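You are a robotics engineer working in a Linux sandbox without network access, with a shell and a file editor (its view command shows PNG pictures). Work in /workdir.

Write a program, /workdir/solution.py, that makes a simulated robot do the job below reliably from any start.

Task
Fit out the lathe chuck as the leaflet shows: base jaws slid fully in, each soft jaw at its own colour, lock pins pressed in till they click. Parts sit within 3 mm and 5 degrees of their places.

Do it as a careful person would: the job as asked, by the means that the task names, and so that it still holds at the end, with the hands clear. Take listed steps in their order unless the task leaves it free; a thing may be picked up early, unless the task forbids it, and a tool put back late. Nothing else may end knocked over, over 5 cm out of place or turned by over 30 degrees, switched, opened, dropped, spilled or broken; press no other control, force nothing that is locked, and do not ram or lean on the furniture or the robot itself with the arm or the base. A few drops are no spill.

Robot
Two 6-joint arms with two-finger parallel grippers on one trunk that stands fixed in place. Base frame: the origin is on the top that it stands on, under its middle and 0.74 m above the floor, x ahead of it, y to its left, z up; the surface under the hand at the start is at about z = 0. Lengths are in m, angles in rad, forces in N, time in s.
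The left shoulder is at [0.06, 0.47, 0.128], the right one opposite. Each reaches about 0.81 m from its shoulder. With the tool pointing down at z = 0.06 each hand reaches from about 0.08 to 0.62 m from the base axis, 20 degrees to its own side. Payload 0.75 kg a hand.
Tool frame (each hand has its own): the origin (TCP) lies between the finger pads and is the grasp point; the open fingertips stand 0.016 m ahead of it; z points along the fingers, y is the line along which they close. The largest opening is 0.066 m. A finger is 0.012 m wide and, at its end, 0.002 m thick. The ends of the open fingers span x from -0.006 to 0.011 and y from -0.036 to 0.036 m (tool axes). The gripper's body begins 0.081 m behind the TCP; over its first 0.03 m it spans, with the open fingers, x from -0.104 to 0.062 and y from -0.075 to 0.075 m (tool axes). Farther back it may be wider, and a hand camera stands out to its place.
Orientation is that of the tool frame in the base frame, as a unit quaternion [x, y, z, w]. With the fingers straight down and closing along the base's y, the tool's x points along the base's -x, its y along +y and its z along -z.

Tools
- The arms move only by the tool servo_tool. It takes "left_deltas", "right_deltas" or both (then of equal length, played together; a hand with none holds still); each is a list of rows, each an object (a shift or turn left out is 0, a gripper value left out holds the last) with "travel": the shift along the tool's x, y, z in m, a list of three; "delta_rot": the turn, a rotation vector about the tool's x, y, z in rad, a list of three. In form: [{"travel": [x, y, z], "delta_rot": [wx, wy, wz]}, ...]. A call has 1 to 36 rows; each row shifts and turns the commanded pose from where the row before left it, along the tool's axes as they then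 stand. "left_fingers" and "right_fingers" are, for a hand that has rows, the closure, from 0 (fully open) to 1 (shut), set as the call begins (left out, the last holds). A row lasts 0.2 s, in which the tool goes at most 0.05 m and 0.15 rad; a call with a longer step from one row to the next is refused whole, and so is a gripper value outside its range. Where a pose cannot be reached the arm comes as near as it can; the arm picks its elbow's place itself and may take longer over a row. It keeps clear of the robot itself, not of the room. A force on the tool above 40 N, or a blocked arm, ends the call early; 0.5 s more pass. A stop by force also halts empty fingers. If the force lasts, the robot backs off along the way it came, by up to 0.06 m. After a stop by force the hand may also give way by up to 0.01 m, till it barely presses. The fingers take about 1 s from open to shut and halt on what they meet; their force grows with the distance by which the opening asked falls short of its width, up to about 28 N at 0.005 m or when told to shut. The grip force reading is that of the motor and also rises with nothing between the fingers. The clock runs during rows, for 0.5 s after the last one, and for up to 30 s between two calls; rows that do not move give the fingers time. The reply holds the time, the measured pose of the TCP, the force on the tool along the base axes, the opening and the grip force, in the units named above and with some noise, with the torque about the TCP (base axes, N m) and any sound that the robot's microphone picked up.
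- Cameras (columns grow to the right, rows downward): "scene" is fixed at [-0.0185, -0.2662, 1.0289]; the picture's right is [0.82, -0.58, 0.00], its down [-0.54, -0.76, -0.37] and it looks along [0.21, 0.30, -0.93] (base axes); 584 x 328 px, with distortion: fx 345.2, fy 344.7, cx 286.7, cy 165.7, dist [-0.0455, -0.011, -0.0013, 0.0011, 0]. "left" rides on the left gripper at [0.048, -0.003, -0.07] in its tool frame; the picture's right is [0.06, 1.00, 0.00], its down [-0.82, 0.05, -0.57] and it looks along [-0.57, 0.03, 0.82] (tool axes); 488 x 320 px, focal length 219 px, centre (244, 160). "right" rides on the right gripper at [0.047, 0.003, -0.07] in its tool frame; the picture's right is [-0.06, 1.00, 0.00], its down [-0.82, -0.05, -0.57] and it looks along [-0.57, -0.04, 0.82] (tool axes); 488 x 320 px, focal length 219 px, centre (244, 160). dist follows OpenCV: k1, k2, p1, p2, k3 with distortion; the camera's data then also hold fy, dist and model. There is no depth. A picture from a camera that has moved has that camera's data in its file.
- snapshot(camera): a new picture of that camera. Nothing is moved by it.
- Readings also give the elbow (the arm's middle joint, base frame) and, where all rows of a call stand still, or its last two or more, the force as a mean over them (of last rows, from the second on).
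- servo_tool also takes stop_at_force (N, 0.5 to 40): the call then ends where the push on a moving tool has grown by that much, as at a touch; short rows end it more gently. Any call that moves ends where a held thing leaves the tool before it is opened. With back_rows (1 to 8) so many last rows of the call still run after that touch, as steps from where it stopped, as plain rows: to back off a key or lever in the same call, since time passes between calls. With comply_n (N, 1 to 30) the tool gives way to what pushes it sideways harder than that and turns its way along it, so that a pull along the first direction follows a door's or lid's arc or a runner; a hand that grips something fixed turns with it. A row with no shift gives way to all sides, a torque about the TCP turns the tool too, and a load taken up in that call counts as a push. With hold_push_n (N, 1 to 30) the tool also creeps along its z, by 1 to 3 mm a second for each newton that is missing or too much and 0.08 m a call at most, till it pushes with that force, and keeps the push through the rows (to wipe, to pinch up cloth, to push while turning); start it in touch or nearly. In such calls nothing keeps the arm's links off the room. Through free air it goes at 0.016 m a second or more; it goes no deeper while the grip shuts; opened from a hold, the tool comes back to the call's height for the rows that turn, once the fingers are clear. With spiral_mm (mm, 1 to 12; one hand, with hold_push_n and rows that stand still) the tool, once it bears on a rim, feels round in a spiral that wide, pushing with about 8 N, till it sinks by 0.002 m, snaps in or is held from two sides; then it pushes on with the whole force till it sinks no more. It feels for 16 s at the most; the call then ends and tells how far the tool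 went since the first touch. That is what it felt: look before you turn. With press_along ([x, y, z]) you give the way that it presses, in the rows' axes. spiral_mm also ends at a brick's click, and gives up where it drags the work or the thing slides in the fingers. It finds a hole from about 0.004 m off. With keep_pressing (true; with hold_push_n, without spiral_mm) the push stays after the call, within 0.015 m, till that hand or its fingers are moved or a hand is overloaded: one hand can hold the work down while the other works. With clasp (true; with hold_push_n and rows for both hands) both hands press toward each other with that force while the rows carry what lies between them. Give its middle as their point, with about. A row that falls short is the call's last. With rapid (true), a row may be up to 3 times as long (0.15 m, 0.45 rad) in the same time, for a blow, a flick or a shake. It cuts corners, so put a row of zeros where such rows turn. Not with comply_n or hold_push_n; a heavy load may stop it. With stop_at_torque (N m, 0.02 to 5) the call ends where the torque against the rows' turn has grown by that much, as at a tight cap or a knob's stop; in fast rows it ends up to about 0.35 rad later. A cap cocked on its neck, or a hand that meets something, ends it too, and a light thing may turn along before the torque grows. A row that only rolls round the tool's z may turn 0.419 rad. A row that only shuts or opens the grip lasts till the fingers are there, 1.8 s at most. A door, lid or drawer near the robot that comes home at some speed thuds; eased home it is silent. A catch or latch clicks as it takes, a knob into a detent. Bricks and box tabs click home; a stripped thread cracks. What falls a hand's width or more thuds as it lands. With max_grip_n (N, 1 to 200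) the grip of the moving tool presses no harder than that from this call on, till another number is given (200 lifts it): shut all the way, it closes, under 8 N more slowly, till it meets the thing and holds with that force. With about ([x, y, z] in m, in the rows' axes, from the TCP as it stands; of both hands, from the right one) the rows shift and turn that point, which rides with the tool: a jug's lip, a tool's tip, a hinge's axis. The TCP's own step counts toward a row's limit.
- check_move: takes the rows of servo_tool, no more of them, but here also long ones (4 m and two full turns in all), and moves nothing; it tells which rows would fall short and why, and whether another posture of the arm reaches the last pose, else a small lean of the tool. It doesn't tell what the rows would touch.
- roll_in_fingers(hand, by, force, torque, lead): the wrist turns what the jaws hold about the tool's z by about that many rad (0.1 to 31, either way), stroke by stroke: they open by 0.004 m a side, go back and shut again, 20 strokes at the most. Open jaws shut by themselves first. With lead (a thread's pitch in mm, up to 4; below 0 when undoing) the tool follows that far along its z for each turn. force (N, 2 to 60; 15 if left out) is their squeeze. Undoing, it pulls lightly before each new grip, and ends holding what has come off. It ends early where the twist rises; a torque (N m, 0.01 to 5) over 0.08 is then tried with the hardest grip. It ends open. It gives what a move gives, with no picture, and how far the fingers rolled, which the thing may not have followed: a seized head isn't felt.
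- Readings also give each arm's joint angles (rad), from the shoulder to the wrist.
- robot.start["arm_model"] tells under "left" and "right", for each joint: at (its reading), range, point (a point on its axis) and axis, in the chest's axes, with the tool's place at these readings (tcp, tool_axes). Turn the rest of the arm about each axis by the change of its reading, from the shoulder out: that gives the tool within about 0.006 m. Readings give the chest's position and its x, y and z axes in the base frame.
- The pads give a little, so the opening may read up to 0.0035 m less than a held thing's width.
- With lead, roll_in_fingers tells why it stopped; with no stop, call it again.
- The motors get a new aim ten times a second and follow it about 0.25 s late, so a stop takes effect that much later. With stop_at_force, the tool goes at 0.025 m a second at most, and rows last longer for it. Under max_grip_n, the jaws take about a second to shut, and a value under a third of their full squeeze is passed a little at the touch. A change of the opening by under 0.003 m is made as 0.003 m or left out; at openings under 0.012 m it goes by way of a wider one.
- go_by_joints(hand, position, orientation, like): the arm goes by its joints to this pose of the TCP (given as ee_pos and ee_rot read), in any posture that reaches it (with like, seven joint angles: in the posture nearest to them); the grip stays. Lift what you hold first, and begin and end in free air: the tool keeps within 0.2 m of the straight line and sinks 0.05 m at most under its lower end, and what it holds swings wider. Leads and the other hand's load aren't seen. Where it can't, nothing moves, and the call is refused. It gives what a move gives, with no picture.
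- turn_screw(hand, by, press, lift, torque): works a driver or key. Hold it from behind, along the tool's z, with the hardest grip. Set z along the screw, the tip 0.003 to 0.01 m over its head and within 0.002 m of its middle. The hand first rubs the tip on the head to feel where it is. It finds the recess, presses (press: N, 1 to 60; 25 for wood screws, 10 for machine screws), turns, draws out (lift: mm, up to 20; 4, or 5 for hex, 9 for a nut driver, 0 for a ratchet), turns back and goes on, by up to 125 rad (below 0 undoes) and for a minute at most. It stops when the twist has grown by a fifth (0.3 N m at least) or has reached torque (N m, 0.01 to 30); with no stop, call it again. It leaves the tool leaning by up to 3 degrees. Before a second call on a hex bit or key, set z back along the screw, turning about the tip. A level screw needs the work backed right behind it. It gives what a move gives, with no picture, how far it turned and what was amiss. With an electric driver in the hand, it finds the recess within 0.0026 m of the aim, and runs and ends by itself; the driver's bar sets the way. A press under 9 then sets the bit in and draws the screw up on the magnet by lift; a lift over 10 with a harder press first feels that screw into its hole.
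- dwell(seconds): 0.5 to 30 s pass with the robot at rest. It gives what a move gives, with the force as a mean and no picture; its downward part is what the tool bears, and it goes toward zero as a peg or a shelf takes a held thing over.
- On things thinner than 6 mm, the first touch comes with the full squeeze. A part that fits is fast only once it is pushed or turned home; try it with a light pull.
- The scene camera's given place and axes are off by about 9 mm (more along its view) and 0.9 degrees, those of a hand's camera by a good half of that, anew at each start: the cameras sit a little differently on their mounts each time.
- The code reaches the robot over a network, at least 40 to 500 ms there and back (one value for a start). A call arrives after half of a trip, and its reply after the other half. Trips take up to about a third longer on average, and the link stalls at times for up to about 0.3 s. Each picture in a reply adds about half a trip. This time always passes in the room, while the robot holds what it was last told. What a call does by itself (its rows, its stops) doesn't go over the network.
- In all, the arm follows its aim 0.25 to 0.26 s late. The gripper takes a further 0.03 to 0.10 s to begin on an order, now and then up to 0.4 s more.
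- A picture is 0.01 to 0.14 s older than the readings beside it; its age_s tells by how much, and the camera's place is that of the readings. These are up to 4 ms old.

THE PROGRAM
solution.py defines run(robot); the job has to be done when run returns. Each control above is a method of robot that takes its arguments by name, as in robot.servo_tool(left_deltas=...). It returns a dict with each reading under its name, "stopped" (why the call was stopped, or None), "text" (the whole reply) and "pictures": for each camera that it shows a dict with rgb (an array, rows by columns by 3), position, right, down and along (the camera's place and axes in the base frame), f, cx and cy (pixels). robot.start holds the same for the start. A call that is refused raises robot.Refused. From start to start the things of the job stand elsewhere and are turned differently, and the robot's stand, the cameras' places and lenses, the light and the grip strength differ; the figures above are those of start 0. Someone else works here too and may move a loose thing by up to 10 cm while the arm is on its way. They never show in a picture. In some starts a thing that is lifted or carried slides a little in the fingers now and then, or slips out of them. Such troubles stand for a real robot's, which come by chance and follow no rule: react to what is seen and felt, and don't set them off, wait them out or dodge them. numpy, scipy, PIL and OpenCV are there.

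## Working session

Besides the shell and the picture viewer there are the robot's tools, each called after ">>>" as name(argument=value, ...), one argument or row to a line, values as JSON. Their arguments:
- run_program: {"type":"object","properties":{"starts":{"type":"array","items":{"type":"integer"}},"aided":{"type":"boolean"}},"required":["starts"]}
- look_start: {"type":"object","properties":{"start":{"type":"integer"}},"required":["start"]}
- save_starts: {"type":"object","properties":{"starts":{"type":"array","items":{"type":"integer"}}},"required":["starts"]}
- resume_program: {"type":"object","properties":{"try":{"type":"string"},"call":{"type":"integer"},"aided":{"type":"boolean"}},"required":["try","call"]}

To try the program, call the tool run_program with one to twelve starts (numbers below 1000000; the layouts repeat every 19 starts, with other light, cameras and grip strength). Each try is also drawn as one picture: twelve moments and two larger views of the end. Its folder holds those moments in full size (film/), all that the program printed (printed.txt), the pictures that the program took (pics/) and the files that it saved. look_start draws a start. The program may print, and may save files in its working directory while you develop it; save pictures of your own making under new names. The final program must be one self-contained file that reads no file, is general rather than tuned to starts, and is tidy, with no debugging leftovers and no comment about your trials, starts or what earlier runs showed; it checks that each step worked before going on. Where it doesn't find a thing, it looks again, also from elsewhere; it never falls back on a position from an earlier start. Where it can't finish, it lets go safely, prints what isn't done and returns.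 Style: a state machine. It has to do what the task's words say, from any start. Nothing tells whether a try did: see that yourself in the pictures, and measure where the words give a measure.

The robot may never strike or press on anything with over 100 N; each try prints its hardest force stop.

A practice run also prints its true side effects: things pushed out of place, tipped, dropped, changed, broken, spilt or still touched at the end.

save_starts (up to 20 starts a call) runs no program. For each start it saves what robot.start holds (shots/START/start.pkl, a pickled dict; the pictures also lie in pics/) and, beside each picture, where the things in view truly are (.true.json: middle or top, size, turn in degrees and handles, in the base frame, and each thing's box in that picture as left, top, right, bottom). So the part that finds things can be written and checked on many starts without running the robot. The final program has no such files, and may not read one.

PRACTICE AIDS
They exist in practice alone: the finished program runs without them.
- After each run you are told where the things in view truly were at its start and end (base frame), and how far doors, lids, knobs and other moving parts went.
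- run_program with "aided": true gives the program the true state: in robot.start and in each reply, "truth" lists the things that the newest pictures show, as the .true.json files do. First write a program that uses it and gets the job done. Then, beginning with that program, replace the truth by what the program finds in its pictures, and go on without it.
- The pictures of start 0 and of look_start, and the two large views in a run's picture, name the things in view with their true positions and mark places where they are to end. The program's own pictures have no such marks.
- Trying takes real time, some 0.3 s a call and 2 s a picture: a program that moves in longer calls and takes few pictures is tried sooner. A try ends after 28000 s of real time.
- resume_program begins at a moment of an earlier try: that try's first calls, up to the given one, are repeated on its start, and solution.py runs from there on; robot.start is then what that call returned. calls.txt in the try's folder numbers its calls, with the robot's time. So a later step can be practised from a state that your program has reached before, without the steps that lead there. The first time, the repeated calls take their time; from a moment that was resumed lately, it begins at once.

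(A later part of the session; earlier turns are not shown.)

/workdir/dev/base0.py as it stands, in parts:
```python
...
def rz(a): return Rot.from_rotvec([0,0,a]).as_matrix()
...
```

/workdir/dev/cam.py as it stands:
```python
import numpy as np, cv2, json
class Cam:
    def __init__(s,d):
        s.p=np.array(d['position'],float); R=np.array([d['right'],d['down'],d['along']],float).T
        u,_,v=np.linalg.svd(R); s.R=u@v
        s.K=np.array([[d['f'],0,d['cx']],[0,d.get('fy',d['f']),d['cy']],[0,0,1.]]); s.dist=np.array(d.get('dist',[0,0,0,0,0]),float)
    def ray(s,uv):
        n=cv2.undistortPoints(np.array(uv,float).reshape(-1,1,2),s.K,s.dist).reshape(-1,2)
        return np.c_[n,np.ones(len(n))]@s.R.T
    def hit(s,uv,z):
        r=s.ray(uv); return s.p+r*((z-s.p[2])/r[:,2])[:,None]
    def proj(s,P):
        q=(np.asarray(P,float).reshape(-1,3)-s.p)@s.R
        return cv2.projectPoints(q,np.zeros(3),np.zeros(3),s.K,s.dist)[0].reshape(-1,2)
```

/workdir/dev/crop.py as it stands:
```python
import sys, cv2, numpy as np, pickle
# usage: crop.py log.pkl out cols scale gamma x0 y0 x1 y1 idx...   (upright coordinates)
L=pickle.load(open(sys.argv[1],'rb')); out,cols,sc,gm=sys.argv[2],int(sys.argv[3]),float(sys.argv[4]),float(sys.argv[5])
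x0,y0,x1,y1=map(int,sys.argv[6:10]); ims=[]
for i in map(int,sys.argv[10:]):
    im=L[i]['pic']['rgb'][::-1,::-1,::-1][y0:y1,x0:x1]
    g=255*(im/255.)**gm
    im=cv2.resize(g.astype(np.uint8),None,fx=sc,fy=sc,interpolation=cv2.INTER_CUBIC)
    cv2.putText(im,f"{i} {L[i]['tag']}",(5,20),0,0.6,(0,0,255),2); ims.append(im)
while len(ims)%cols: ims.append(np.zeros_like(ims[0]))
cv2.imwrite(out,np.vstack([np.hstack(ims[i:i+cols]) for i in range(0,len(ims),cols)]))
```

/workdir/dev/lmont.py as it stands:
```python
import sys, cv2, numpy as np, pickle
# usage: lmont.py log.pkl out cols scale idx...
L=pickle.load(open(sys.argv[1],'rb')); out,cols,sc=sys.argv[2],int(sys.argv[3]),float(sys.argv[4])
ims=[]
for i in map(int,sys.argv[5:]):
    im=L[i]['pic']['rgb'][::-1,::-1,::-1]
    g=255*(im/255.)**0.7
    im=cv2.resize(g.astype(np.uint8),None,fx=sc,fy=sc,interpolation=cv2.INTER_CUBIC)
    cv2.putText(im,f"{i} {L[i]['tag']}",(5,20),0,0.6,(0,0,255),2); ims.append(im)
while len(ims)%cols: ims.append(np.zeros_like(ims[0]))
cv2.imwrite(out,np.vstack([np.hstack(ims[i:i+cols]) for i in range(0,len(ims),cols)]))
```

View /workdir/view/a.png

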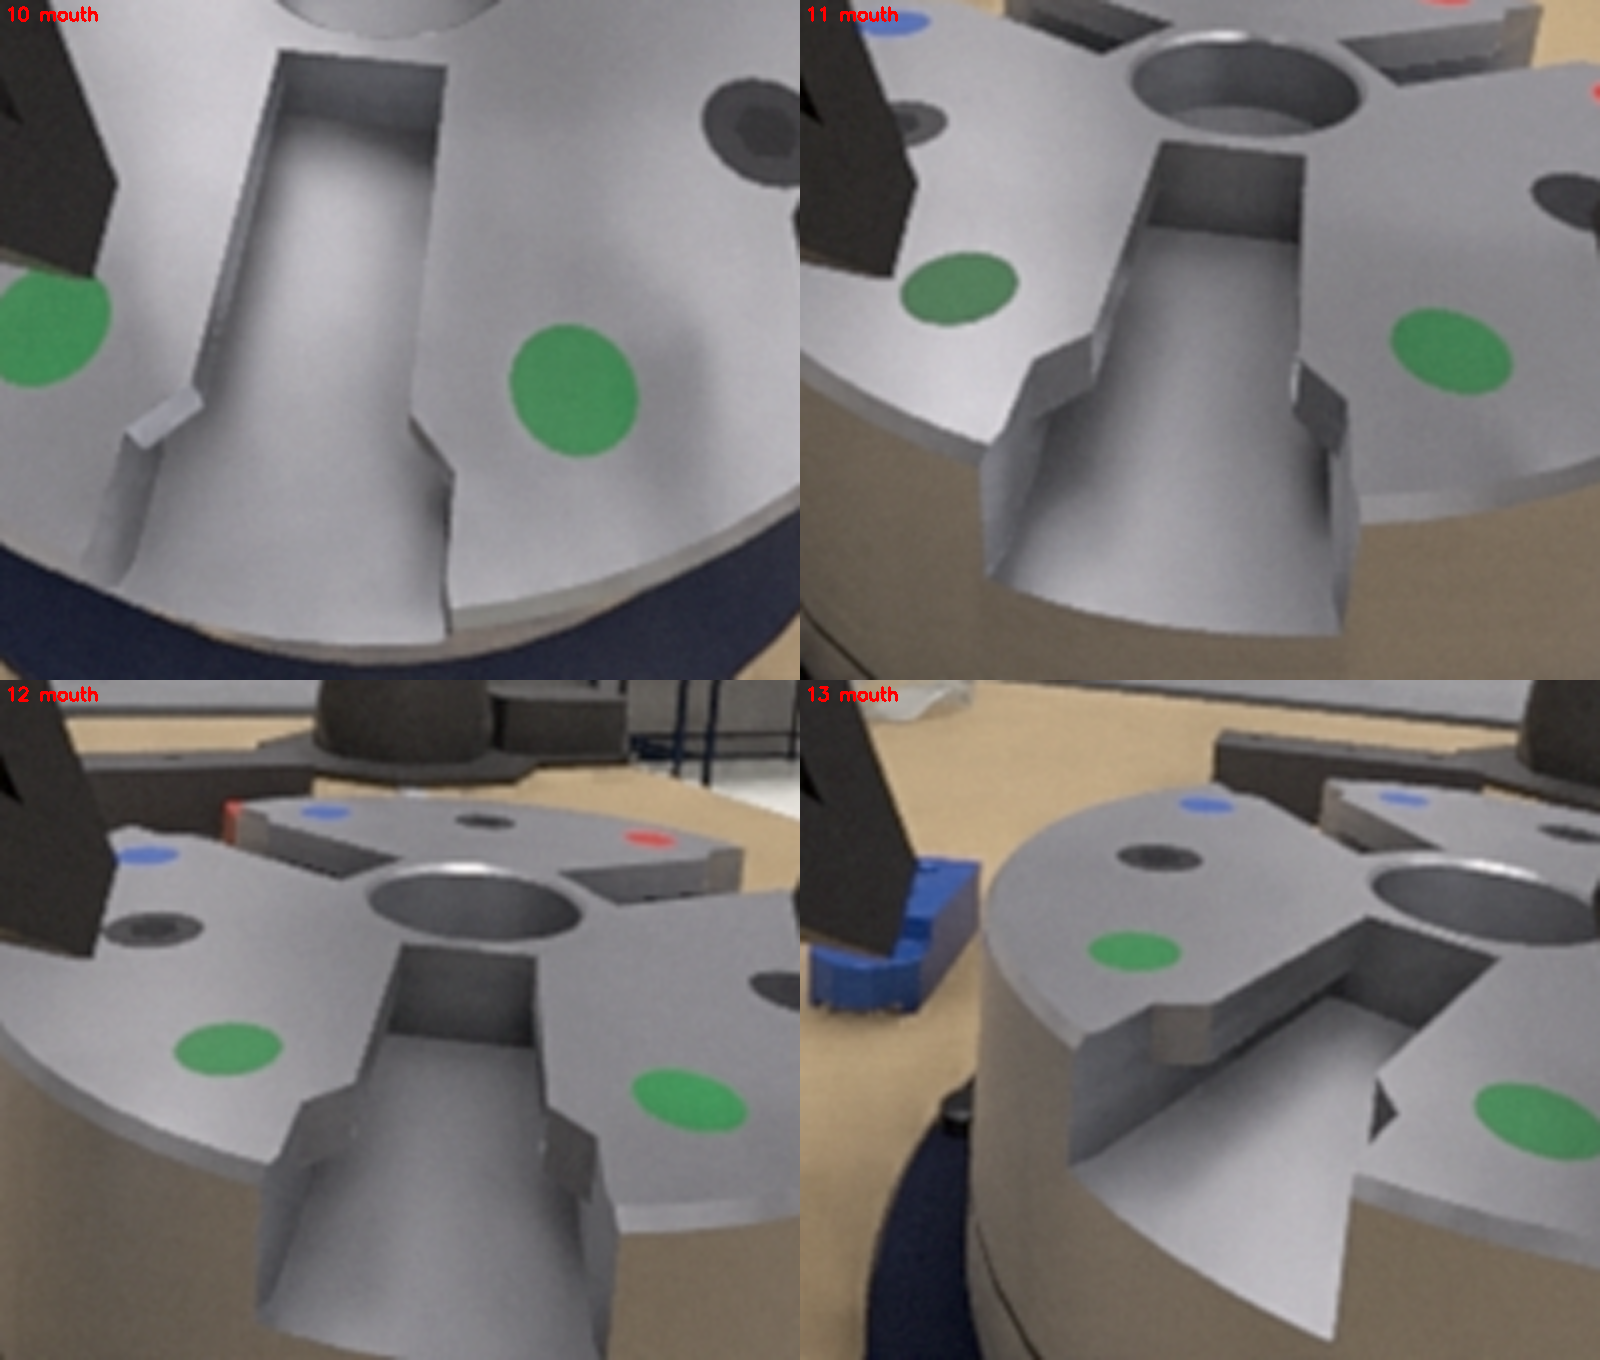

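View /workdir/view/b.png

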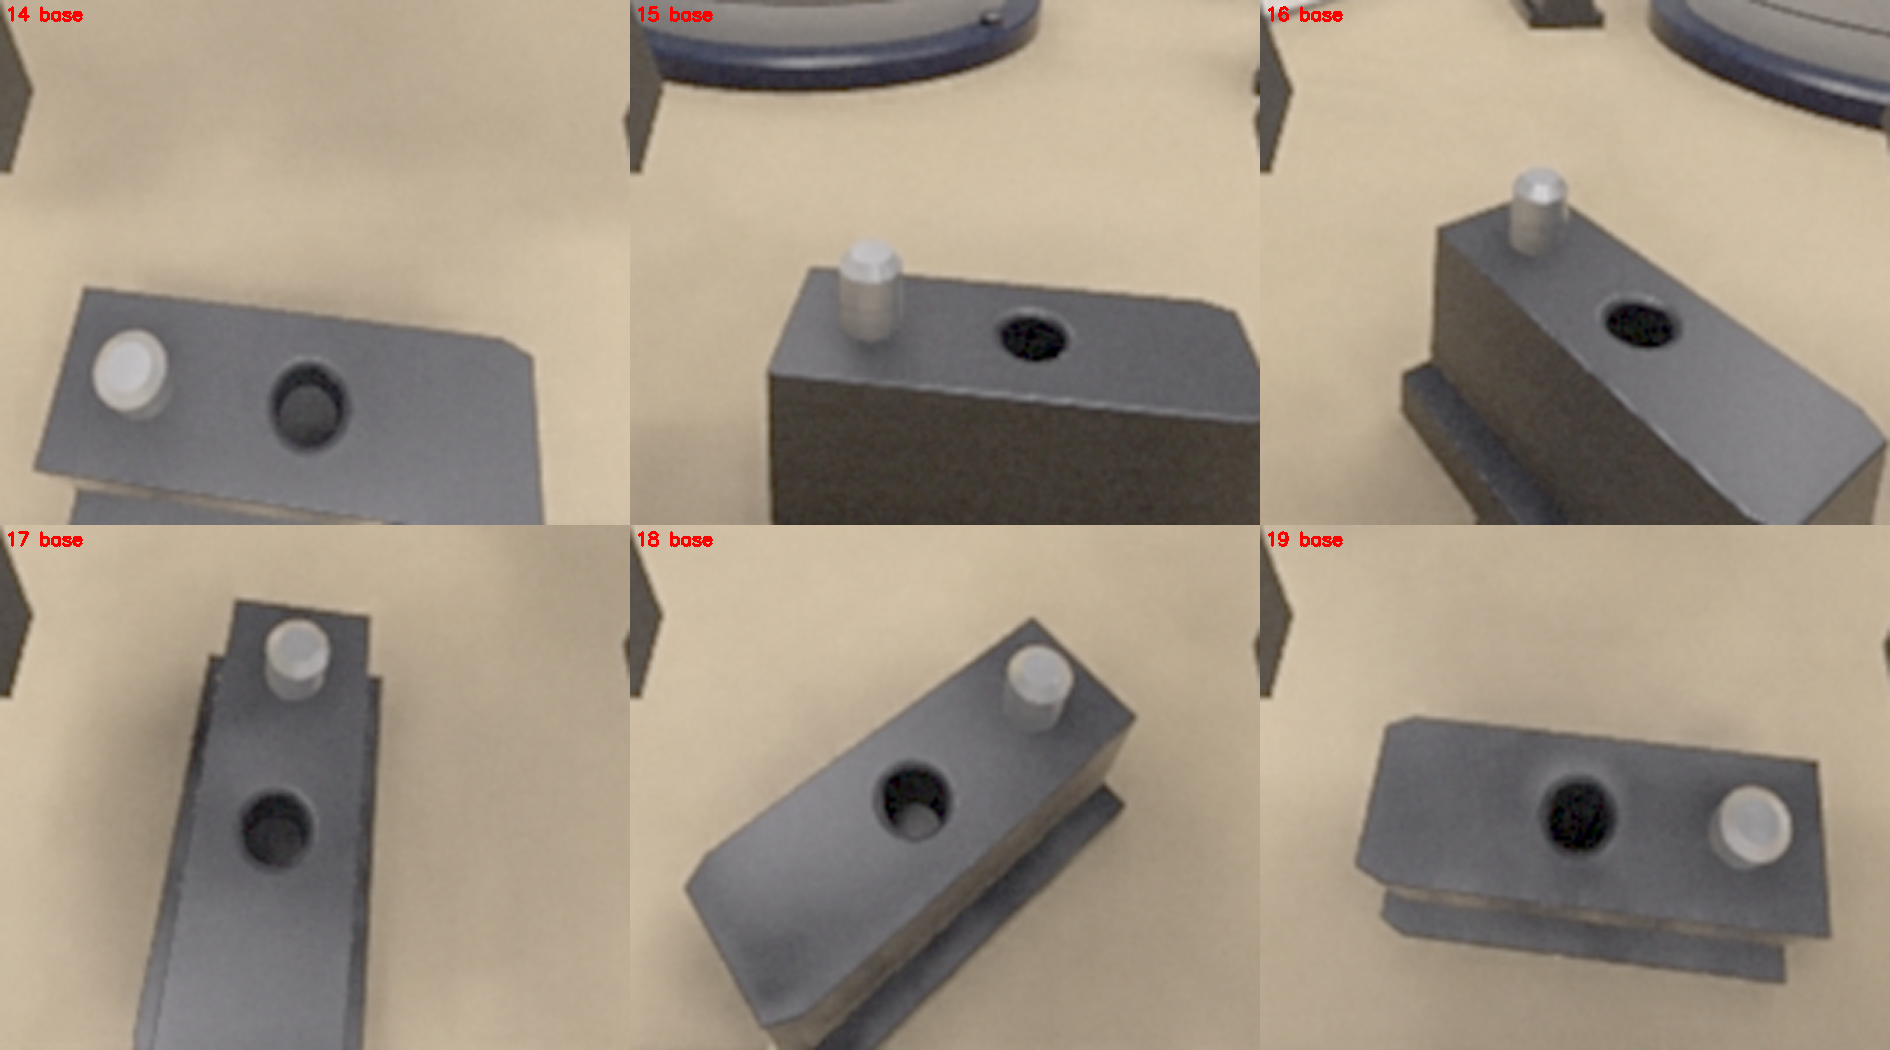

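```bash
cd /workdir; G=runs/004_start0/log.pkl; python3 dev/crop.py $G view/a.png 4 2.5 0.7 150 170 340 320 22 23 24 25 26 27 20 21 31 32 33 34; python3 dev/lmont.py $G view/b.png 3 1.2 28 29 35 36 37 39 38 40 30
```

```text
(no output)
```

View /workdir/view/a.png

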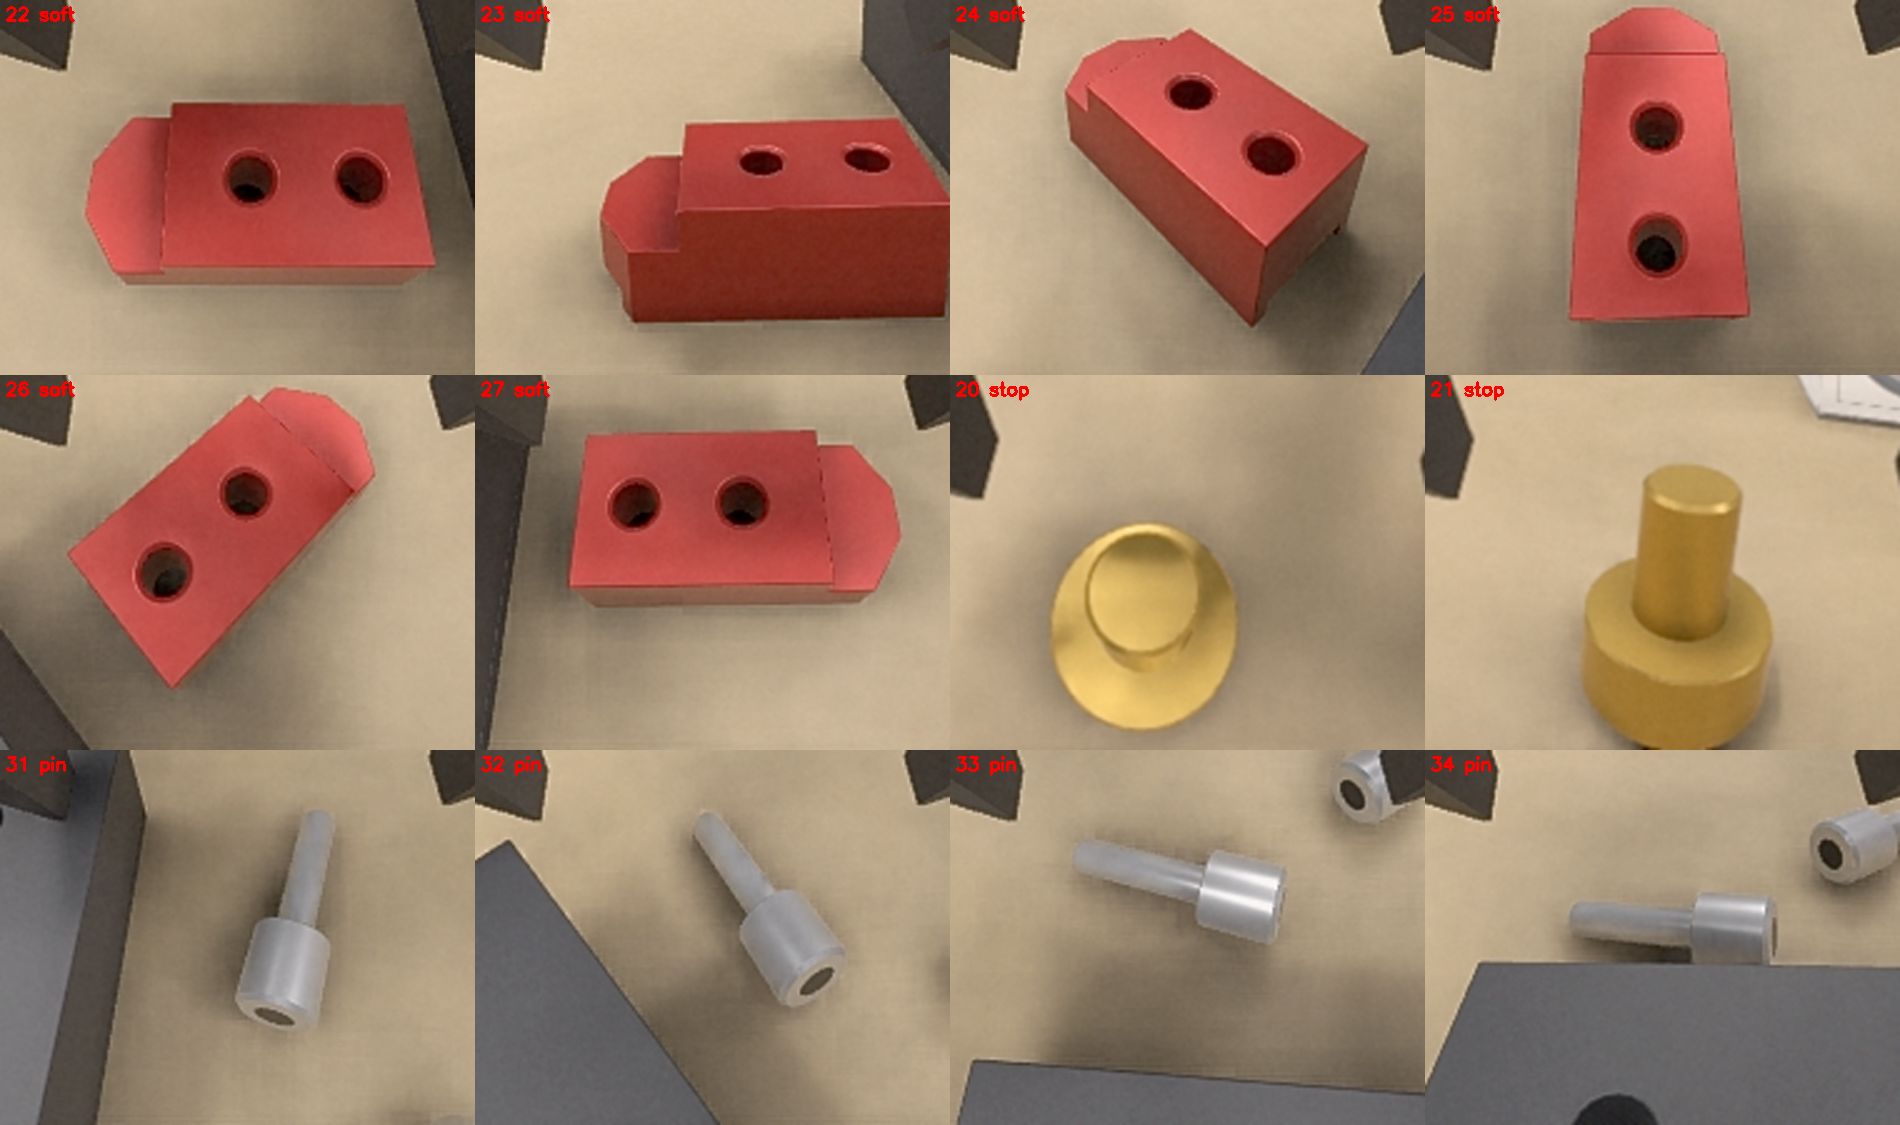

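View /workdir/view/b.png

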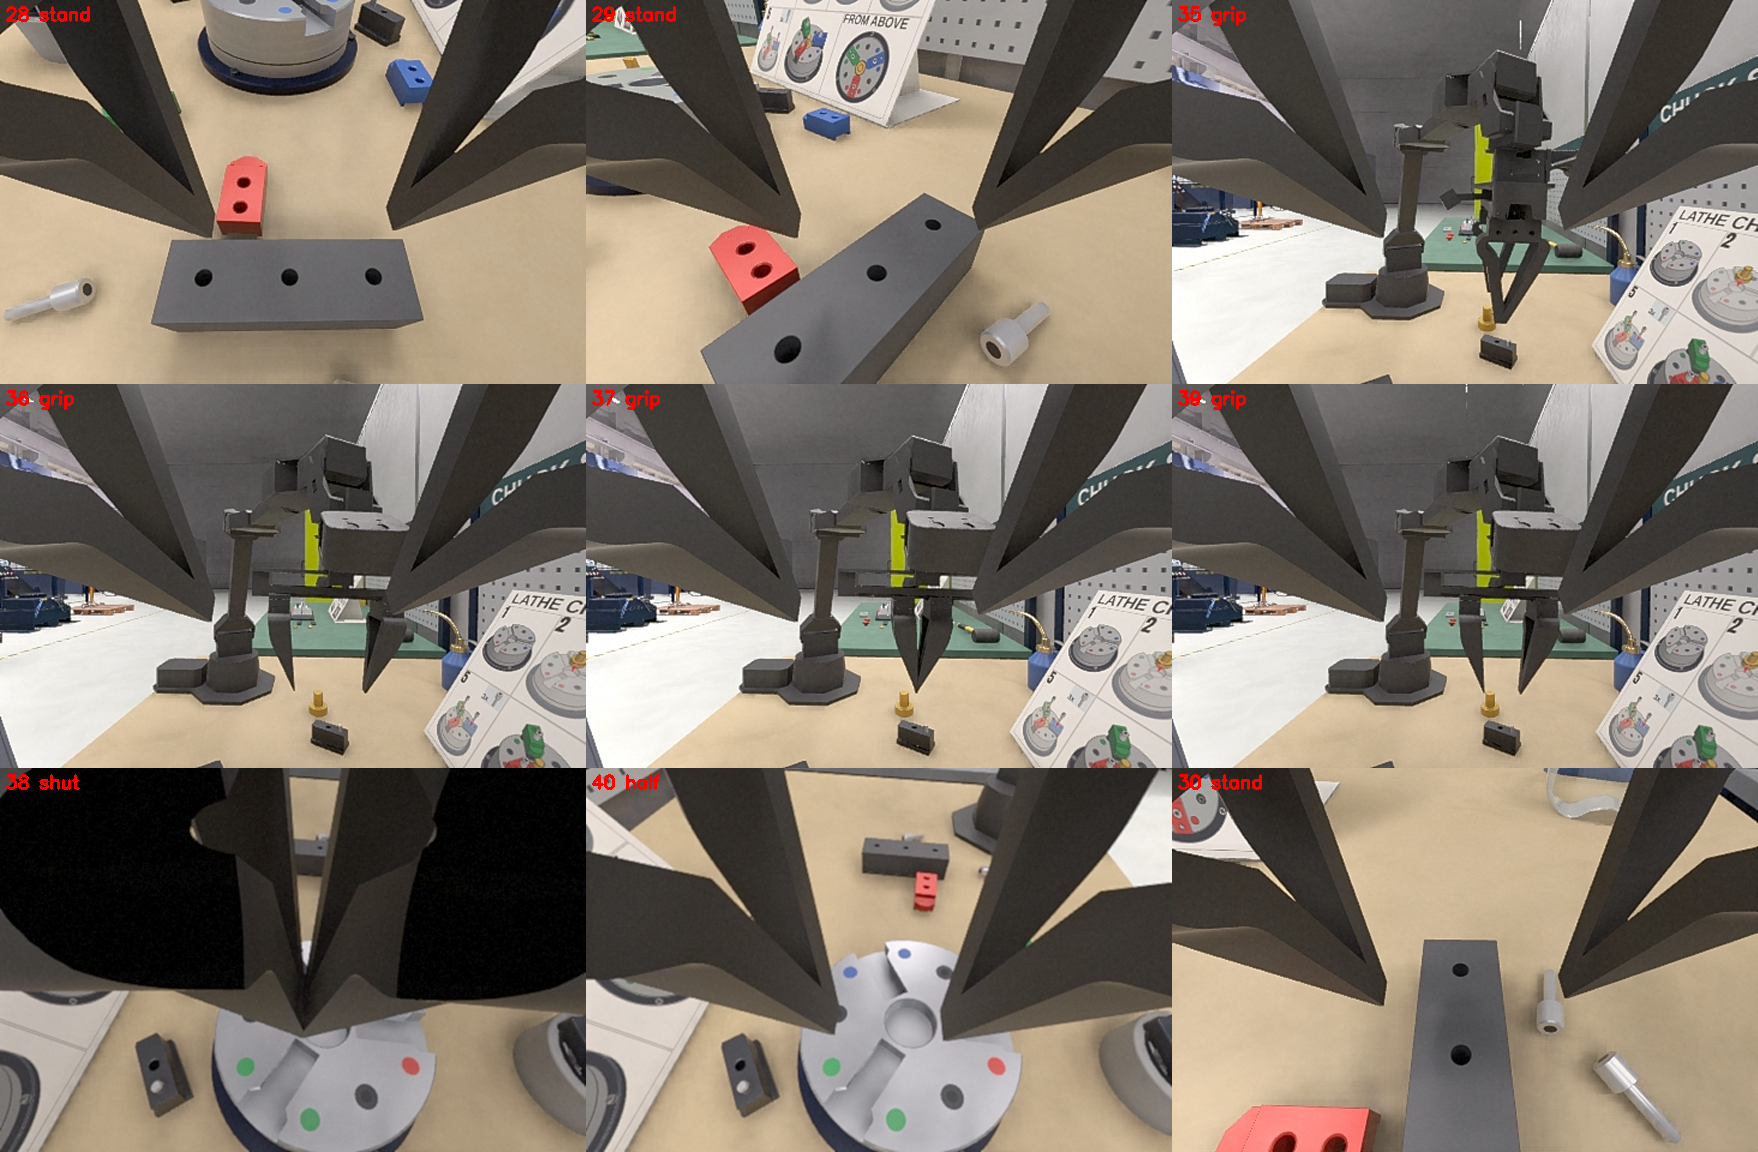

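```bash
cd /workdir
cat > dev/t.py <<'E'
import sys; sys.path.insert(0,'dev')
from cam import *; from base0 import *
from scipy.optimize import least_squares
L=pickle.load(open('runs/004_start0/log.pkl','rb'))
C=np.array([0.239,0.003,0.065])
def model(dx,dy,sr):
    P=[];K=[]
    for a,k in ((180,0),(60,1),(-60,2)):
        for s in (1,-1): P.append(rz(a*D)@[dx,s*dy,0]); K.append(k)
    for a in (0,120,-120): P.append(rz(a*D)@[sr,0,0]); K.append(3)
    return np.array(P),K
def blobs(rgb):
    f=rgb.astype(np.float32)+8; out=[]
    for k in range(4):
        if k<3: m=f[...,k]/np.delete(f,k,2).max(2)>1.28
        else:
            g=f.mean(2); m=(g<0.6*cv2.medianBlur(g.astype(np.uint8),51))
        n,lab,st,ce=cv2.connectedComponentsWithStats(m.astype(np.uint8))
        for i in range(1,n):
            if not 25<st[i,4]<1500: continue
            c=max(cv2.findContours((lab==i).astype(np.uint8),0,1)[0],key=len)
            if len(c)<6: continue
            e=cv2.fitEllipse(c)
            if abs(cv2.contourArea(c)/(np.pi/4*e[1][0]*e[1][1]+1e-6)-1)<0.04: out.append((k,ce[i]))
    return out
obs=[]
P0,K=model(.062,.027,.059)
for i in (0,1,2,3,4,5,6,7,8,9,10,11,12,13,40):
    c=Cam(L[i]['pic']); uv=c.proj(P0+C); B=blobs(L[i]['pic']['rgb']); best=None
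    for j in range(9):
        for k,b in B:
            if k!=K[j] or np.linalg.norm(b-uv[j])>45: continue
            m=[]
            for jj in range(9):
                cand=[(np.linalg.norm(bb-uv[jj]-(b-uv[j])),bb) for kk,bb in B if kk==K[jj]]
                if cand:
                    d,bb=min(cand,key=lambda t:t[0])
                    if d<14: m.append((jj,bb))
            if best is None or len(m)>len(best): best=m
    print(i,len(best))
    if len(best)>=4: obs.append((i,c,best))
def res(x):
    P,_=model(x[0],x[1],0.059); r=[]
    for n,(i,c,m) in enumerate(obs):
        e=x[2+6*n:8+6*n]; R=Rot.from_rotvec(e[:3]).as_matrix()@c.R
        q=(P[[j for j,_ in m]]+C-c.p-e[3:])@R
        r+=list((q[:,:2]/q[:,2:]*218.9+[243.5,159.5]-np.array([b for _,b in m])).ravel())
    return np.array(r)
s=least_squares(res,np.r_[.062,.027,np.zeros(6*len(obs))],loss='soft_l1',f_scale=0.5); print(s.x[:2],np.abs(s.fun).mean())
out=[]
for n,(i,c,m) in enumerate(obs):
    e=s.x[2+6*n:8+6*n]; print(i,len(m),'rot base',e[:3]/D,'rot tool',L[i]['R'].T@e[:3]/D,'dp',e[3:]*1000,'rel',(c.p-C)*1000)
    T=np.eye(4); T[:3,:3]=Rot.from_rotvec(e[:3]).as_matrix()@c.R; T[:3,3]=c.p+e[3:]-C; out.append((i,np.linalg.inv(T)))
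pickle.dump(out,open('dev/chuck0.pkl','wb'))
E
python3 dev/t.py
```

```text
0 8
1 7
2 4
3 3
4 4
5 5
6 7
7 3
8 7
9 5
10 4
11 1
12 1
13 3
40 5
[0.0631 0.0275] 0.06179487656075089
0 8 rot base [-1.3276  2.5022  2.3287] rot tool [ 1.3469  2.52   -2.2982] dp [ 5.9669  5.7355 -7.6425] rel [-67.5  -2.  176.3]
1 7 rot base [-1.4324  2.0642  2.4183] rot tool [ 2.5302 -0.2014 -2.3914] dp [ 1.4017 -5.6902 -9.2288] rel [-37.2  56.8 177. ]
2 4 rot base [-2.8023  1.8455  2.7484] rot tool [ 0.1859 -3.3404 -2.7604] dp [-11.3934  -4.7033 -12.4365] rel [ 29.   63.2 184.6]
4 4 rot base [-1.4828  1.7668  3.9197] rot tool [-1.9012 -2.2303 -3.4779] dp [-7.2117 -8.0993  1.9634] rel [ 75.8 136.9  80.3]
5 5 rot base [-1.4685  2.6089  3.3326] rot tool [ 0.9921  0.0453 -4.3684] dp [ 1.4557 -5.5831 -3.0646] rel [-73.4 121.5 106.3]
6 7 rot base [-1.2236  2.7187  2.5173] rot tool [-0.203  2.711 -2.799] dp [ 5.2246  7.4515 -5.1513] rel [-137.4    1.1  112.8]
8 7 rot base [-1.4912  2.593   2.2998] rot tool [-1.4871  2.59   -2.3058] dp [-1.489  14.6585 -7.7254] rel [-29.6 -53.5 165.9]
9 5 rot base [-1.7468  2.8238  2.7652] rot tool [-1.1149  2.9506 -2.9534] dp [-0.8086 14.8363 -7.976 ] rel [-12.8 -30.5 164.5]
10 4 rot base [-1.9928  1.7029  3.2444] rot tool [ 0.4748 -2.5925 -3.2328] dp [-10.8026  -6.7914 -11.9439] rel [ 44.9  92.  103.3]
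40 5 rot base [-1.5839  1.7342  2.2299] rot tool [ 1.731  -1.5744 -2.239 ] dp [-4.2102 -8.7397 -9.276 ] rel [ 27.1  96.7 205.7]
```

```bash
cd /workdir; mkdir -p src; cat > src/a_head.py <<'E'
"""Fits out the lathe chuck: work stop, base jaws, soft jaws and lock pins, in the leaflet's order."""
import itertools

import cv2
import numpy as np
from scipy.optimize import least_squares
from scipy.spatial.transform import Rotation

MM = 0.001
DEG = np.pi / 180


# ---------------------------------------------------------------- poses

def turn(vector):
    return cv2.Rodrigues(np.asarray(vector, float))[0]


def turn_vector(matrix):
    return Rotation.from_matrix(matrix).as_rotvec()


def rot_x(angle):
    return turn([angle, 0, 0])


def rot_y(angle):
    return turn([0, angle, 0])


def rot_z(angle):
    return turn([0, 0, angle])


def pose(position=(0, 0, 0), rotation=None):
    matrix = np.eye(4)
    matrix[:3, 3] = position
    if rotation is not None:
        matrix[:3, :3] = rotation
    return matrix


def inv(matrix):
    return pose(-matrix[:3, :3].T @ matrix[:3, 3], matrix[:3, :3].T)


def carry(matrix, points):
    return np.asarray(points, float) @ matrix[:3, :3].T + matrix[:3, 3]


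def step_pose(step):
    """The pose that a shift and a rotation vector, six numbers, stand for."""
    return pose(step[:3], turn(step[3:]))


def pose_step(matrix):
    return np.r_[matrix[:3, 3], turn_vector(matrix[:3, :3])]


def heading(matrix):
    return np.arctan2(matrix[1, 0], matrix[0, 0])


def wrap(angle):
    return (angle + np.pi) % (2 * np.pi) - np.pi


def norm(vector):
    return float(np.linalg.norm(vector))


def unit(vector):
    return np.asarray(vector, float) / max(norm(vector), 1e-12)

E
cat > src/b_shape.py <<'E'

# ---------------------------------------------------------------- shapes

class Shape:
    """A part as the camera sees it: sample points on its edges, and convex solids that hide them. Built in mm."""

    def __init__(self, spacing=2.0):
        self.spacing = spacing
        self.points = np.zeros((0, 3))
        self.tangents = np.zeros((0, 3))
        self.rods = []
        self.solids = []
        self.corners = []

    def add(self, points, tangents):
        self.points = np.vstack([self.points, points * MM])
        self.tangents = np.vstack([self.tangents, tangents])

    def line(self, start, end):
        start, end = np.array(start, float), np.array(end, float)
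        count = max(1, round(norm(end - start) / self.spacing))
        share = (np.arange(count)[:, None] + 0.5) / count
        self.add(start + share * (end - start), np.tile(unit(end - start), (count, 1)))

    def chain(self, outline, z):
        for start, end in zip(outline, outline[1:]):
            self.line([*start, z], [*end, z])

    def arc(self, x, y, z, radius, start=0.0, end=2 * np.pi, count=None):
        count = count or max(4, round(radius * (end - start) / self.spacing))
        angle = start + (np.arange(count) + 0.5) / count * (end - start)
        cos, sin, zero = np.cos(angle), np.sin(angle), np.zeros(count)
        self.add(np.c_[x + radius * cos, y + radius * sin, z + zero], np.c_[-sin, cos, zero])

    def solid(self, outline, low, high):
        """A convex upright prism; its outline runs counter-clockwise."""
        outline = np.array(outline, float) * MM
        side = np.roll(outline, -1, 0) - outline
        normals = np.c_[side[:, 1], -side[:, 0]] / np.linalg.norm(side, axis=1)[:, None]
        planes = np.vstack([np.c_[normals, np.zeros(len(outline))], [0, 0, 1], [0, 0, -1]])
        self.solids.append((planes, np.r_[(normals * outline).sum(1), high * MM, -low * MM]))
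        self.corners.append(np.array([[*corner, z * MM] for corner in outline for z in (low, high)]))

    def block(self, outline, low, high):
        self.solid(outline, low, high)
        for z in (low, high):
            self.chain(outline + outline[:1], z)
        for corner in outline:
            self.line([*corner, low], [*corner, high])

    def rod(self, x, y, radius, low, high):
        """An upright cylinder, whose outline depends on where it is seen from."""
        angle = np.arange(16) * np.pi / 8
        self.solid(np.c_[x + radius * np.cos(angle), y + radius * np.sin(angle)], low, high)
        count = max(1, round((high - low) / self.spacing))
        heights = low + (np.arange(count) + 0.5) / count * (high - low)
        self.rods.append((np.array([x, y]) * MM, radius * MM, heights * MM))

    def edges(self, eye):
        """All edge points and their directions, for an eye at this place."""
        points, tangents = [self.points], [self.tangents]
        for centre, radius, heights in self.rods:
            away = eye[:2] - centre
            spread = np.arccos(min(1.0, radius / max(norm(away), 1e-9)))
            for angle in np.arctan2(away[1], away[0]) + np.array([spread, -spread]):
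                place = centre + radius * np.array([np.cos(angle), np.sin(angle)])
                points.append(np.c_[np.tile(place, (len(heights), 1)), heights])
                tangents.append(np.tile([0.0, 0.0, 1.0], (len(heights), 1)))
        return np.vstack(points), np.vstack(tangents)

    def hides(self, eye, points, grow=-0.3 * MM):
        """Which of the points lie in or behind a solid."""
        hidden = np.zeros(len(points), bool)
        for planes, offsets in self.solids:
            room = offsets + grow - points @ planes.T
            rate = (eye - points) @ planes.T
            share = room / np.where(np.abs(rate) < 1e-12, 1e-12, rate)
            enter = np.where(rate < 0, share, 0.0).max(1)
            leave = np.where(rate < 0, 1.0, share).min(1)
            hidden |= np.maximum(enter, 0.0) < np.minimum(leave, 1.0)
        return hidden

E
cat > dev/geo.py <<'E'
# parametrised models for measuring
import sys; sys.path.insert(0,'/workdir/dev')
exec(open('/workdir/src/a_head.py').read()); exec(open('/workdir/src/b_shape.py').read())
import pickle
np.set_printoptions(precision=3, suppress=True, linewidth=170)
class Fixed(Shape):
    """keeps sample counts the same while the parameters vary"""
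    memo={}
    def __init__(s,key,spacing=2.0): super().__init__(spacing); s.key=key; s.i=0
    def cnt(s,n):
        s.i+=1; return Fixed.memo.setdefault((s.key,s.i),n)
    def line(s,a,b):
        a,b=np.array(a,float),np.array(b,float); n=s.cnt(max(1,round(norm(b-a)/s.spacing)))
        sh=(np.arange(n)[:,None]+.5)/n; s.add(a+sh*(b-a),np.tile(unit(b-a),(n,1)))
    def arc(s,x,y,z,r,a=0.,b=2*np.pi,count=None): super().arc(x,y,z,r,a,b,s.cnt(count or max(4,round(r*(b-a)/s.spacing))))
    def rod(s,x,y,r,lo,hi):
        super().rod(x,y,r,lo,hi); c,rr,h=s.rods.pop(); n=s.cnt(len(h)); s.rods.append((c,rr,(lo+(np.arange(n)+.5)/n*(hi-lo))*MM))
def r2(a,pts): return [tuple(rot_z(a*DEG)[:2,:2]@p) for p in pts]
def chuck(g):
    s=Fixed('chuck',2.5); R=g['R']; m=g['mouth']; w=g['slot']
    for a in (180,60,-60):
        ex=np.sqrt(g['Rt']**2-m*m); e2=np.sqrt(R*R-m*m)
        s.chain(r2(a,[(ex,m),(g['lip2'],m),(g['lip1'],w),(g['end'],w),(g['end'],-w),(g['lip1'],-w),(g['lip2'],-m),(ex,-m)]),0)
        for k in (1,-1):
            s.arc(*r2(a,[(g['dx'],k*g['dy'])])[0],0,g['dr'])
            s.chain(r2(a,[(g['lip2'],k*m),(g['lip1'],k*w),(g['end'],k*w)]),-g['lipz'])
            s.chain(r2(a,[(e2,k*m),(g['end'],k*m)]),-g['depth'])
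            c=r2(a,[(e2,k*m)])[0]; s.line([*c,-2],[*c,-g['depth']])
            o=[(g['end'],k*w),(g['lip1'],k*w),(g['lip2'],k*m),(g['end'],k*m)]
            s.solid(r2(a,o[::k]),-g['lipz'],0)
        s.chain(r2(a,[(g['end'],m),(g['end'],-m)]),-g['depth'])
        s.arc(*r2(a+60,[(g['sr'],0)])[0],0,g['srr'])
        h=np.arcsin(m/R)
        s.arc(0,0,0,g['Rt'],a*DEG+h,(a+120)*DEG-h); s.arc(0,0,-g['cz'],R,a*DEG+h,(a+120)*DEG-h); s.arc(0,0,-g['depth'],R,a*DEG-h,a*DEG+h)
        an=np.linspace(a*DEG+h,(a+120)*DEG-h,12)
        s.solid([tuple(x) for x in np.c_[np.cos(an),np.sin(an)]*g['Rt']]+r2(a+120,[(g['end'],-m)])+r2(a,[(g['end'],m)]),-g['depth'],0)
    s.solid([p for a in (-60,60,180) for p in r2(a,[(g['end'],-m),(g['end'],m)])],-g['depth'],0)
    s.arc(0,0,0,g['bore'])
    s.rod(0,0,R,-g['h1'],-g['depth']); s.arc(0,0,-g['h1'],R)
    s.rod(0,0,g['Rf'],-g['h'],-g['h1']); s.arc(0,0,-g['h'],g['Rf'])
    return s
CH=dict(R=85,Rt=83.5,cz=1.5,mouth=16,slot=11,lip1=66,lip2=71,end=24,dx=63.1,dy=27.5,dr=6,lipz=8,depth=16,sr=59,srr=7,bore=20,h1=56,h=66,Rf=100)
def base(g):
    s=Fixed('base',1.5); L=g['L']/2; w=g['w']; f=g['f']; c=g['c']; c2=g['c2']
    s.block([(-L,-w+c),(-L+c,-w),(L,-w),(L,w),(-L+c,w),(-L,w-c)],g['fz'],g['h'])
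    s.block([(-L,-f+c2),(-L+c2,-f),(L,-f),(L,f),(-L+c2,f),(-L,f-c2)],0,g['fz'])
    s.arc(g['hx'],0,g['h'],g['hr']); s.rod(g['sx'],0,g['sr'],g['h'],g['sz']); s.arc(g['sx'],0,g['sz'],g['sr'])
    return s
BJ=dict(L=60,w=10.5,f=15.5,c=3,c2=3,fz=7,h=30,hx=2,hr=4.5,sx=22,sr=3.5,sz=38.5)
def soft(g):
    s=Fixed('soft',1.5); w=g['w']; b=g['back']; st=g['step']; n=b-g['L']
    s.block([(st,-w),(b,-w),(b,w),(st,w)],g['z1'],g['h'])
    o=[(n,-g['n0']),(n+g['x1'],-g['n1']),(n+g['x2'],-w),(st,-w),(st,w),(n+g['x2'],w),(n+g['x1'],g['n1']),(n,g['n0'])]
    s.solid(o[:3]+[(b,-w),(b,w)]+o[5:],g['g'],g['z1'])
    s.chain(o[4:]+o[:4],g['z1']); s.chain(o[5:]+o[:3],g['g'])
    for k in (1,-1):
        s.line([n+g['x2'],k*w,0],[b,k*w,0]); s.line([b,k*w,0],[b,k*w,g['z1']]); s.line([n+g['x2'],k*w,0],[n+g['x2'],k*w,g['z1']])
        s.line([b,k*w,0],[b,k*g['gw'],0]); s.line([b,k*g['gw'],0],[b,k*g['gw'],g['g']])
        s.solid([(n+g['x2'],k*g['gw']),(b,k*g['gw']),(b,k*w),(n+g['x2'],k*w)][::k],0,g['g'])
    s.line([b,g['gw'],g['g']],[b,-g['gw'],g['g']])
    for x in (g['h1'],g['h2']): s.arc(x,0,g['h']-g['hz'],g['hr'])
    return s
SJ=dict(L=64,w=15,back=32,step=-16,z1=17,h=24,n0=4,x1=3,n1=10,x2=9,g=4,gw=11,h1=1,h2=22,hr=4.3,hz=0.8)
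def pin(g):
    s=Fixed('pin',1.5)
    s.rod(0,0,g['R'],0,g['h']); s.arc(0,0,0,g['R']); s.arc(0,0,g['h'],g['R']); s.arc(0,0,g['top'],g['sr'],count=16)
    s.rod(0,0,g['r'],-g['l'],0); s.arc(0,0,g['top']-g['L'],g['tr'],count=12)
    return s
PN=dict(R=8,h=15.5,top=17,sr=3.7,r=3.7,l=27.5,L=47,tr=2.5)
def stop(g):
    s=Fixed('stop',1.5)
    s.rod(0,0,g['R'],g['z0'],g['z1']); s.arc(0,0,g['z0'],g['R']); s.arc(0,0,g['z1'],g['R'])
    s.rod(0,0,g['r'],g['z1'],g['z2']); s.arc(0,0,g['z2'],g['r'])
    return s
ST=dict(R=19.5,z0=1.5,z1=16,r=9,z2=43)
def stand(g):
    s=Fixed('stand',2.5); a,b=g['a'],g['b']
    s.block([(-a,-b),(a,-b),(a,b),(-a,b)],0,g['h'])
    for y in (-g['p'],0,g['p']): s.arc(0,y,g['h'],g['r'])
    return s
SD=dict(a=22,b=68,h=39,p=45,r=4.7)
F=218.9; C0=np.array([243.5,159.5])
def proj(T,P):
    q=carry(T,P); return q[:,:2]/q[:,2:]*F+C0
def sample(img,uv): return cv2.remap(img,uv.astype(np.float32),None,cv2.INTER_CUBIC,borderMode=cv2.BORDER_REPLICATE)
def match(img,mask,T,s,reach):
    eye=inv(T)[:3,3]; P,Tn=s.edges(eye); uv=proj(T,P); t=proj(T,P+Tn*1e-4)-uv; ln=np.linalg.norm(t,axis=1); t/=ln[:,None]+1e-12; n=np.c_[-t[:,1],t[:,0]]
    ok=~s.hides(eye,P)&(uv[:,0]>2)&(uv[:,0]<485)&(uv[:,1]>2)&(uv[:,1]<317)&(carry(T,P)[:,2]>.02)&(ln>0.03)
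    idx=np.flatnonzero(ok); idx=idx[mask[uv[idx,1].astype(int),uv[idx,0].astype(int)]==0]
    o=np.arange(-reach-1,reach+1.01,0.25)
    pr=sum(sample(img,uv[idx,None]+o[None,:,None]*n[idx,None]+k*t[idx,None]) for k in (-1,0,1))/3
    g=np.linalg.norm(pr[:,4:]-pr[:,:-4],axis=2); o=o[2:-2]
    pk=(g[:,1:-1]>=g[:,:-2])&(g[:,1:-1]>g[:,2:]); sc=np.where(pk,np.minimum(g[:,1:-1],0.1)*np.exp(-.5*(o[1:-1]/reach*1.5)**2),0)
    j=sc.argmax(1)+1; r=np.arange(len(idx)); a,b,c=g[r,j-1],g[r,j],g[r,j+1]
    d=o[j]+0.25*0.5*(a-c)/np.minimum(a-2*b+c,-1e-9); good=(sc.max(1)>0)&(b>0.012)
    return idx[good],(uv[idx]+d[:,None]*n[idx])[good],n[idx][good],np.minimum(b[good]/0.05,1)
def prep(l):
    return cv2.GaussianBlur(np.sqrt(l['pic']['rgb'].astype(np.float32)/255),(0,0),0.5)
def fmask(l,ref):
    return cv2.dilate(ref,np.ones((5,5),np.uint8))
def resid(T,s,m):
    P,_=s.edges(inv(T)[:3,3]); return ((proj(T,P[m[0]])-m[1])*m[2]).sum(1)*m[3]
def fit(img,mask,T,s,reaches=(8,6,4,3,2,2),sig=(.02,.02,.02,.05,.05,.05)):
    T0=T
    for re in reaches:
        m=match(img,mask,T,s,re)
        x=least_squares(lambda x:np.r_[resid(T@step_pose(x),s,m),pose_step(inv(T0)@T@step_pose(x))/sig*0.3],np.zeros(6),loss='cauchy',f_scale=re/4,x_scale=[1e-3]*3+[1e-2]*3,max_nfev=10).x
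        T=T@step_pose(x)
    return T
def bundle(views,make,g,free,rounds=3,reach=1.5):
    for it in range(rounds):
        s=make(g); ms=[match(v['img'],v['mask'],v['T'],s,reach) for v in views]; n=len(free)
        def f(x):
            s=make({**g,**{k:g[k]+x[i] for i,k in enumerate(free)}})
            return np.concatenate([np.r_[resid(v['T']@step_pose(x[n+6*i:n+6*i+6]*([1e-3]*3+[1e-2]*3)),s,m),x[n+6*i:n+6*i+6]*.02] for i,(v,m) in enumerate(zip(views,ms))]+[x[:n]*.2])
        r=least_squares(f,np.zeros(n+6*len(views)),loss='cauchy',f_scale=0.3,max_nfev=8); x=r.x
        g={**g,**{k:g[k]+x[i] for i,k in enumerate(free)}}
        for i,v in enumerate(views): v['T']=v['T']@step_pose(x[n+6*i:n+6*i+6]*([1e-3]*3+[1e-2]*3))
        print(np.median(np.abs(r.fun)).round(3),{k:round(float(g[k]),2) for k in g})
    return g
def draw(l,T,s,sc=3,box=None,gm=0.7):
    im=(255*(l['pic']['rgb'][:,:,::-1]/255.)**gm).astype(np.uint8); im=cv2.resize(im,None,fx=sc,fy=sc,interpolation=cv2.INTER_CUBIC)
    eye=inv(T)[:3,3]; P,_=s.edges(eye); uv=(proj(T,P[~s.hides(eye,P)])+.5)*sc-.5
    for u in uv:
        if np.abs(u).max()<1e4: cv2.circle(im,(int(u[0]*16),int(u[1]*16)),14,(0,255,0),-1,cv2.LINE_AA,4)
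    if box:
        c=np.clip(np.median(uv,0),box/2,np.array(im.shape[1::-1])-box/2); im=im[int(c[1]-box/2):int(c[1]-box/2)+box,int(c[0]-box/2):int(c[0]-box/2)+box]
    return im[::-1,::-1]
def grid(ims,cols,out='/workdir/view/a.png'):
    ims=list(ims)
    while len(ims)%cols: ims.append(np.zeros_like(ims[0]))
    cv2.imwrite(out,np.vstack([np.hstack(ims[i:i+cols]) for i in range(0,len(ims),cols)]))
def campose(pic):
    u,_,v=np.linalg.svd(np.array([pic['right'],pic['down'],pic['along']]).T); return pose(pic['position'],u@v)
E
cat > dev/t.py <<'E'
exec(open('dev/geo.py').read())
L=pickle.load(open('runs/004_start0/log.pkl','rb'))
ref={}
for h in ('left','right'):
    a=np.array([l['pic']['rgb'].mean(2) for l in L if l['hand']==h and l['w']>.06]); ref[h]=cv2.dilate((np.percentile(a,85,axis=0)<62).astype(np.uint8),np.ones((5,5),np.uint8))
pickle.dump(ref,open('dev/ref.pkl','wb'))
T0=dict(pickle.load(open('dev/chuck0.pkl','rb')))
s=chuck(CH); views=[]
for i in range(14):
    l=L[i]; img=prep(l); cam=campose(l['pic'])
    if i in T0: T=T0[i]
    else:
        j={3:4,7:6,11:4,12:4,13:4}[i]; T=inv(cam)@campose(L[j]['pic'])@T0[j]
    T=fit(img,ref['left'],T,s); views.append(dict(i=i,img=img,mask=ref['left'],T=T))
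g=bundle(views,chuck,CH,[k for k in CH if k!='R'],2,3)
g=bundle(views,chuck,g,[k for k in CH if k!='R'],2,1.5)
pickle.dump((g,[(v['i'],v['T']) for v in views]),open('dev/chuck1.pkl','wb'))
grid([draw(L[v['i']],v['T'],chuck(g),2)[200:,150:800] for v in views if v['i'] in (0,3,5,7,8,10,11,12,13)],3)
E
time python3 dev/t.py
```

```text
0.198 {'R': 85.0, 'Rt': 83.57, 'cz': 1.65, 'mouth': 16.0, 'slot': 10.86, 'lip1': 66.0, 'lip2': 71.25, 'end': 24.19, 'dx': 62.08, 'dy': 27.03, 'dr': 6.06, 'lipz': 8.08, 'depth': 15.86, 'sr': 58.07, 'srr': 7.51, 'bore': 20.7, 'h1': 57.76, 'h': 60.42, 'Rf': 99.5}
0.192 {'R': 85.0, 'Rt': 83.57, 'cz': 1.69, 'mouth': 16.01, 'slot': 10.86, 'lip1': 65.99, 'lip2': 71.29, 'end': 24.18, 'dx': 62.06, 'dy': 27.02, 'dr': 6.12, 'lipz': 8.08, 'depth': 15.86, 'sr': 58.03, 'srr': 7.56, 'bore': 20.79, 'h1': 57.92, 'h': 60.43, 'Rf': 99.65}
0.178 {'R': 85.0, 'Rt': 83.55, 'cz': 1.66, 'mouth': 15.99, 'slot': 10.86, 'lip1': 65.97, 'lip2': 71.26, 'end': 24.18, 'dx': 62.05, 'dy': 27.01, 'dr': 6.12, 'lipz': 8.07, 'depth': 15.86, 'sr': 58.02, 'srr': 7.56, 'bore': 20.8, 'h1': 58.18, 'h': 60.47, 'Rf': 99.66}
0.179 {'R': 85.0, 'Rt': 83.54, 'cz': 1.65, 'mouth': 15.99, 'slot': 10.86, 'lip1': 65.97, 'lip2': 71.25, 'end': 24.18, 'dx': 62.04, 'dy': 27.01, 'dr': 6.12, 'lipz': 8.07, 'depth': 15.87, 'sr': 58.01, 'srr': 7.56, 'bore': 20.8, 'h1': 58.27, 'h': 60.47, 'Rf': 99.67}
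real	0m39.093s
user	0m45.006s
sys	0m0.483s
```

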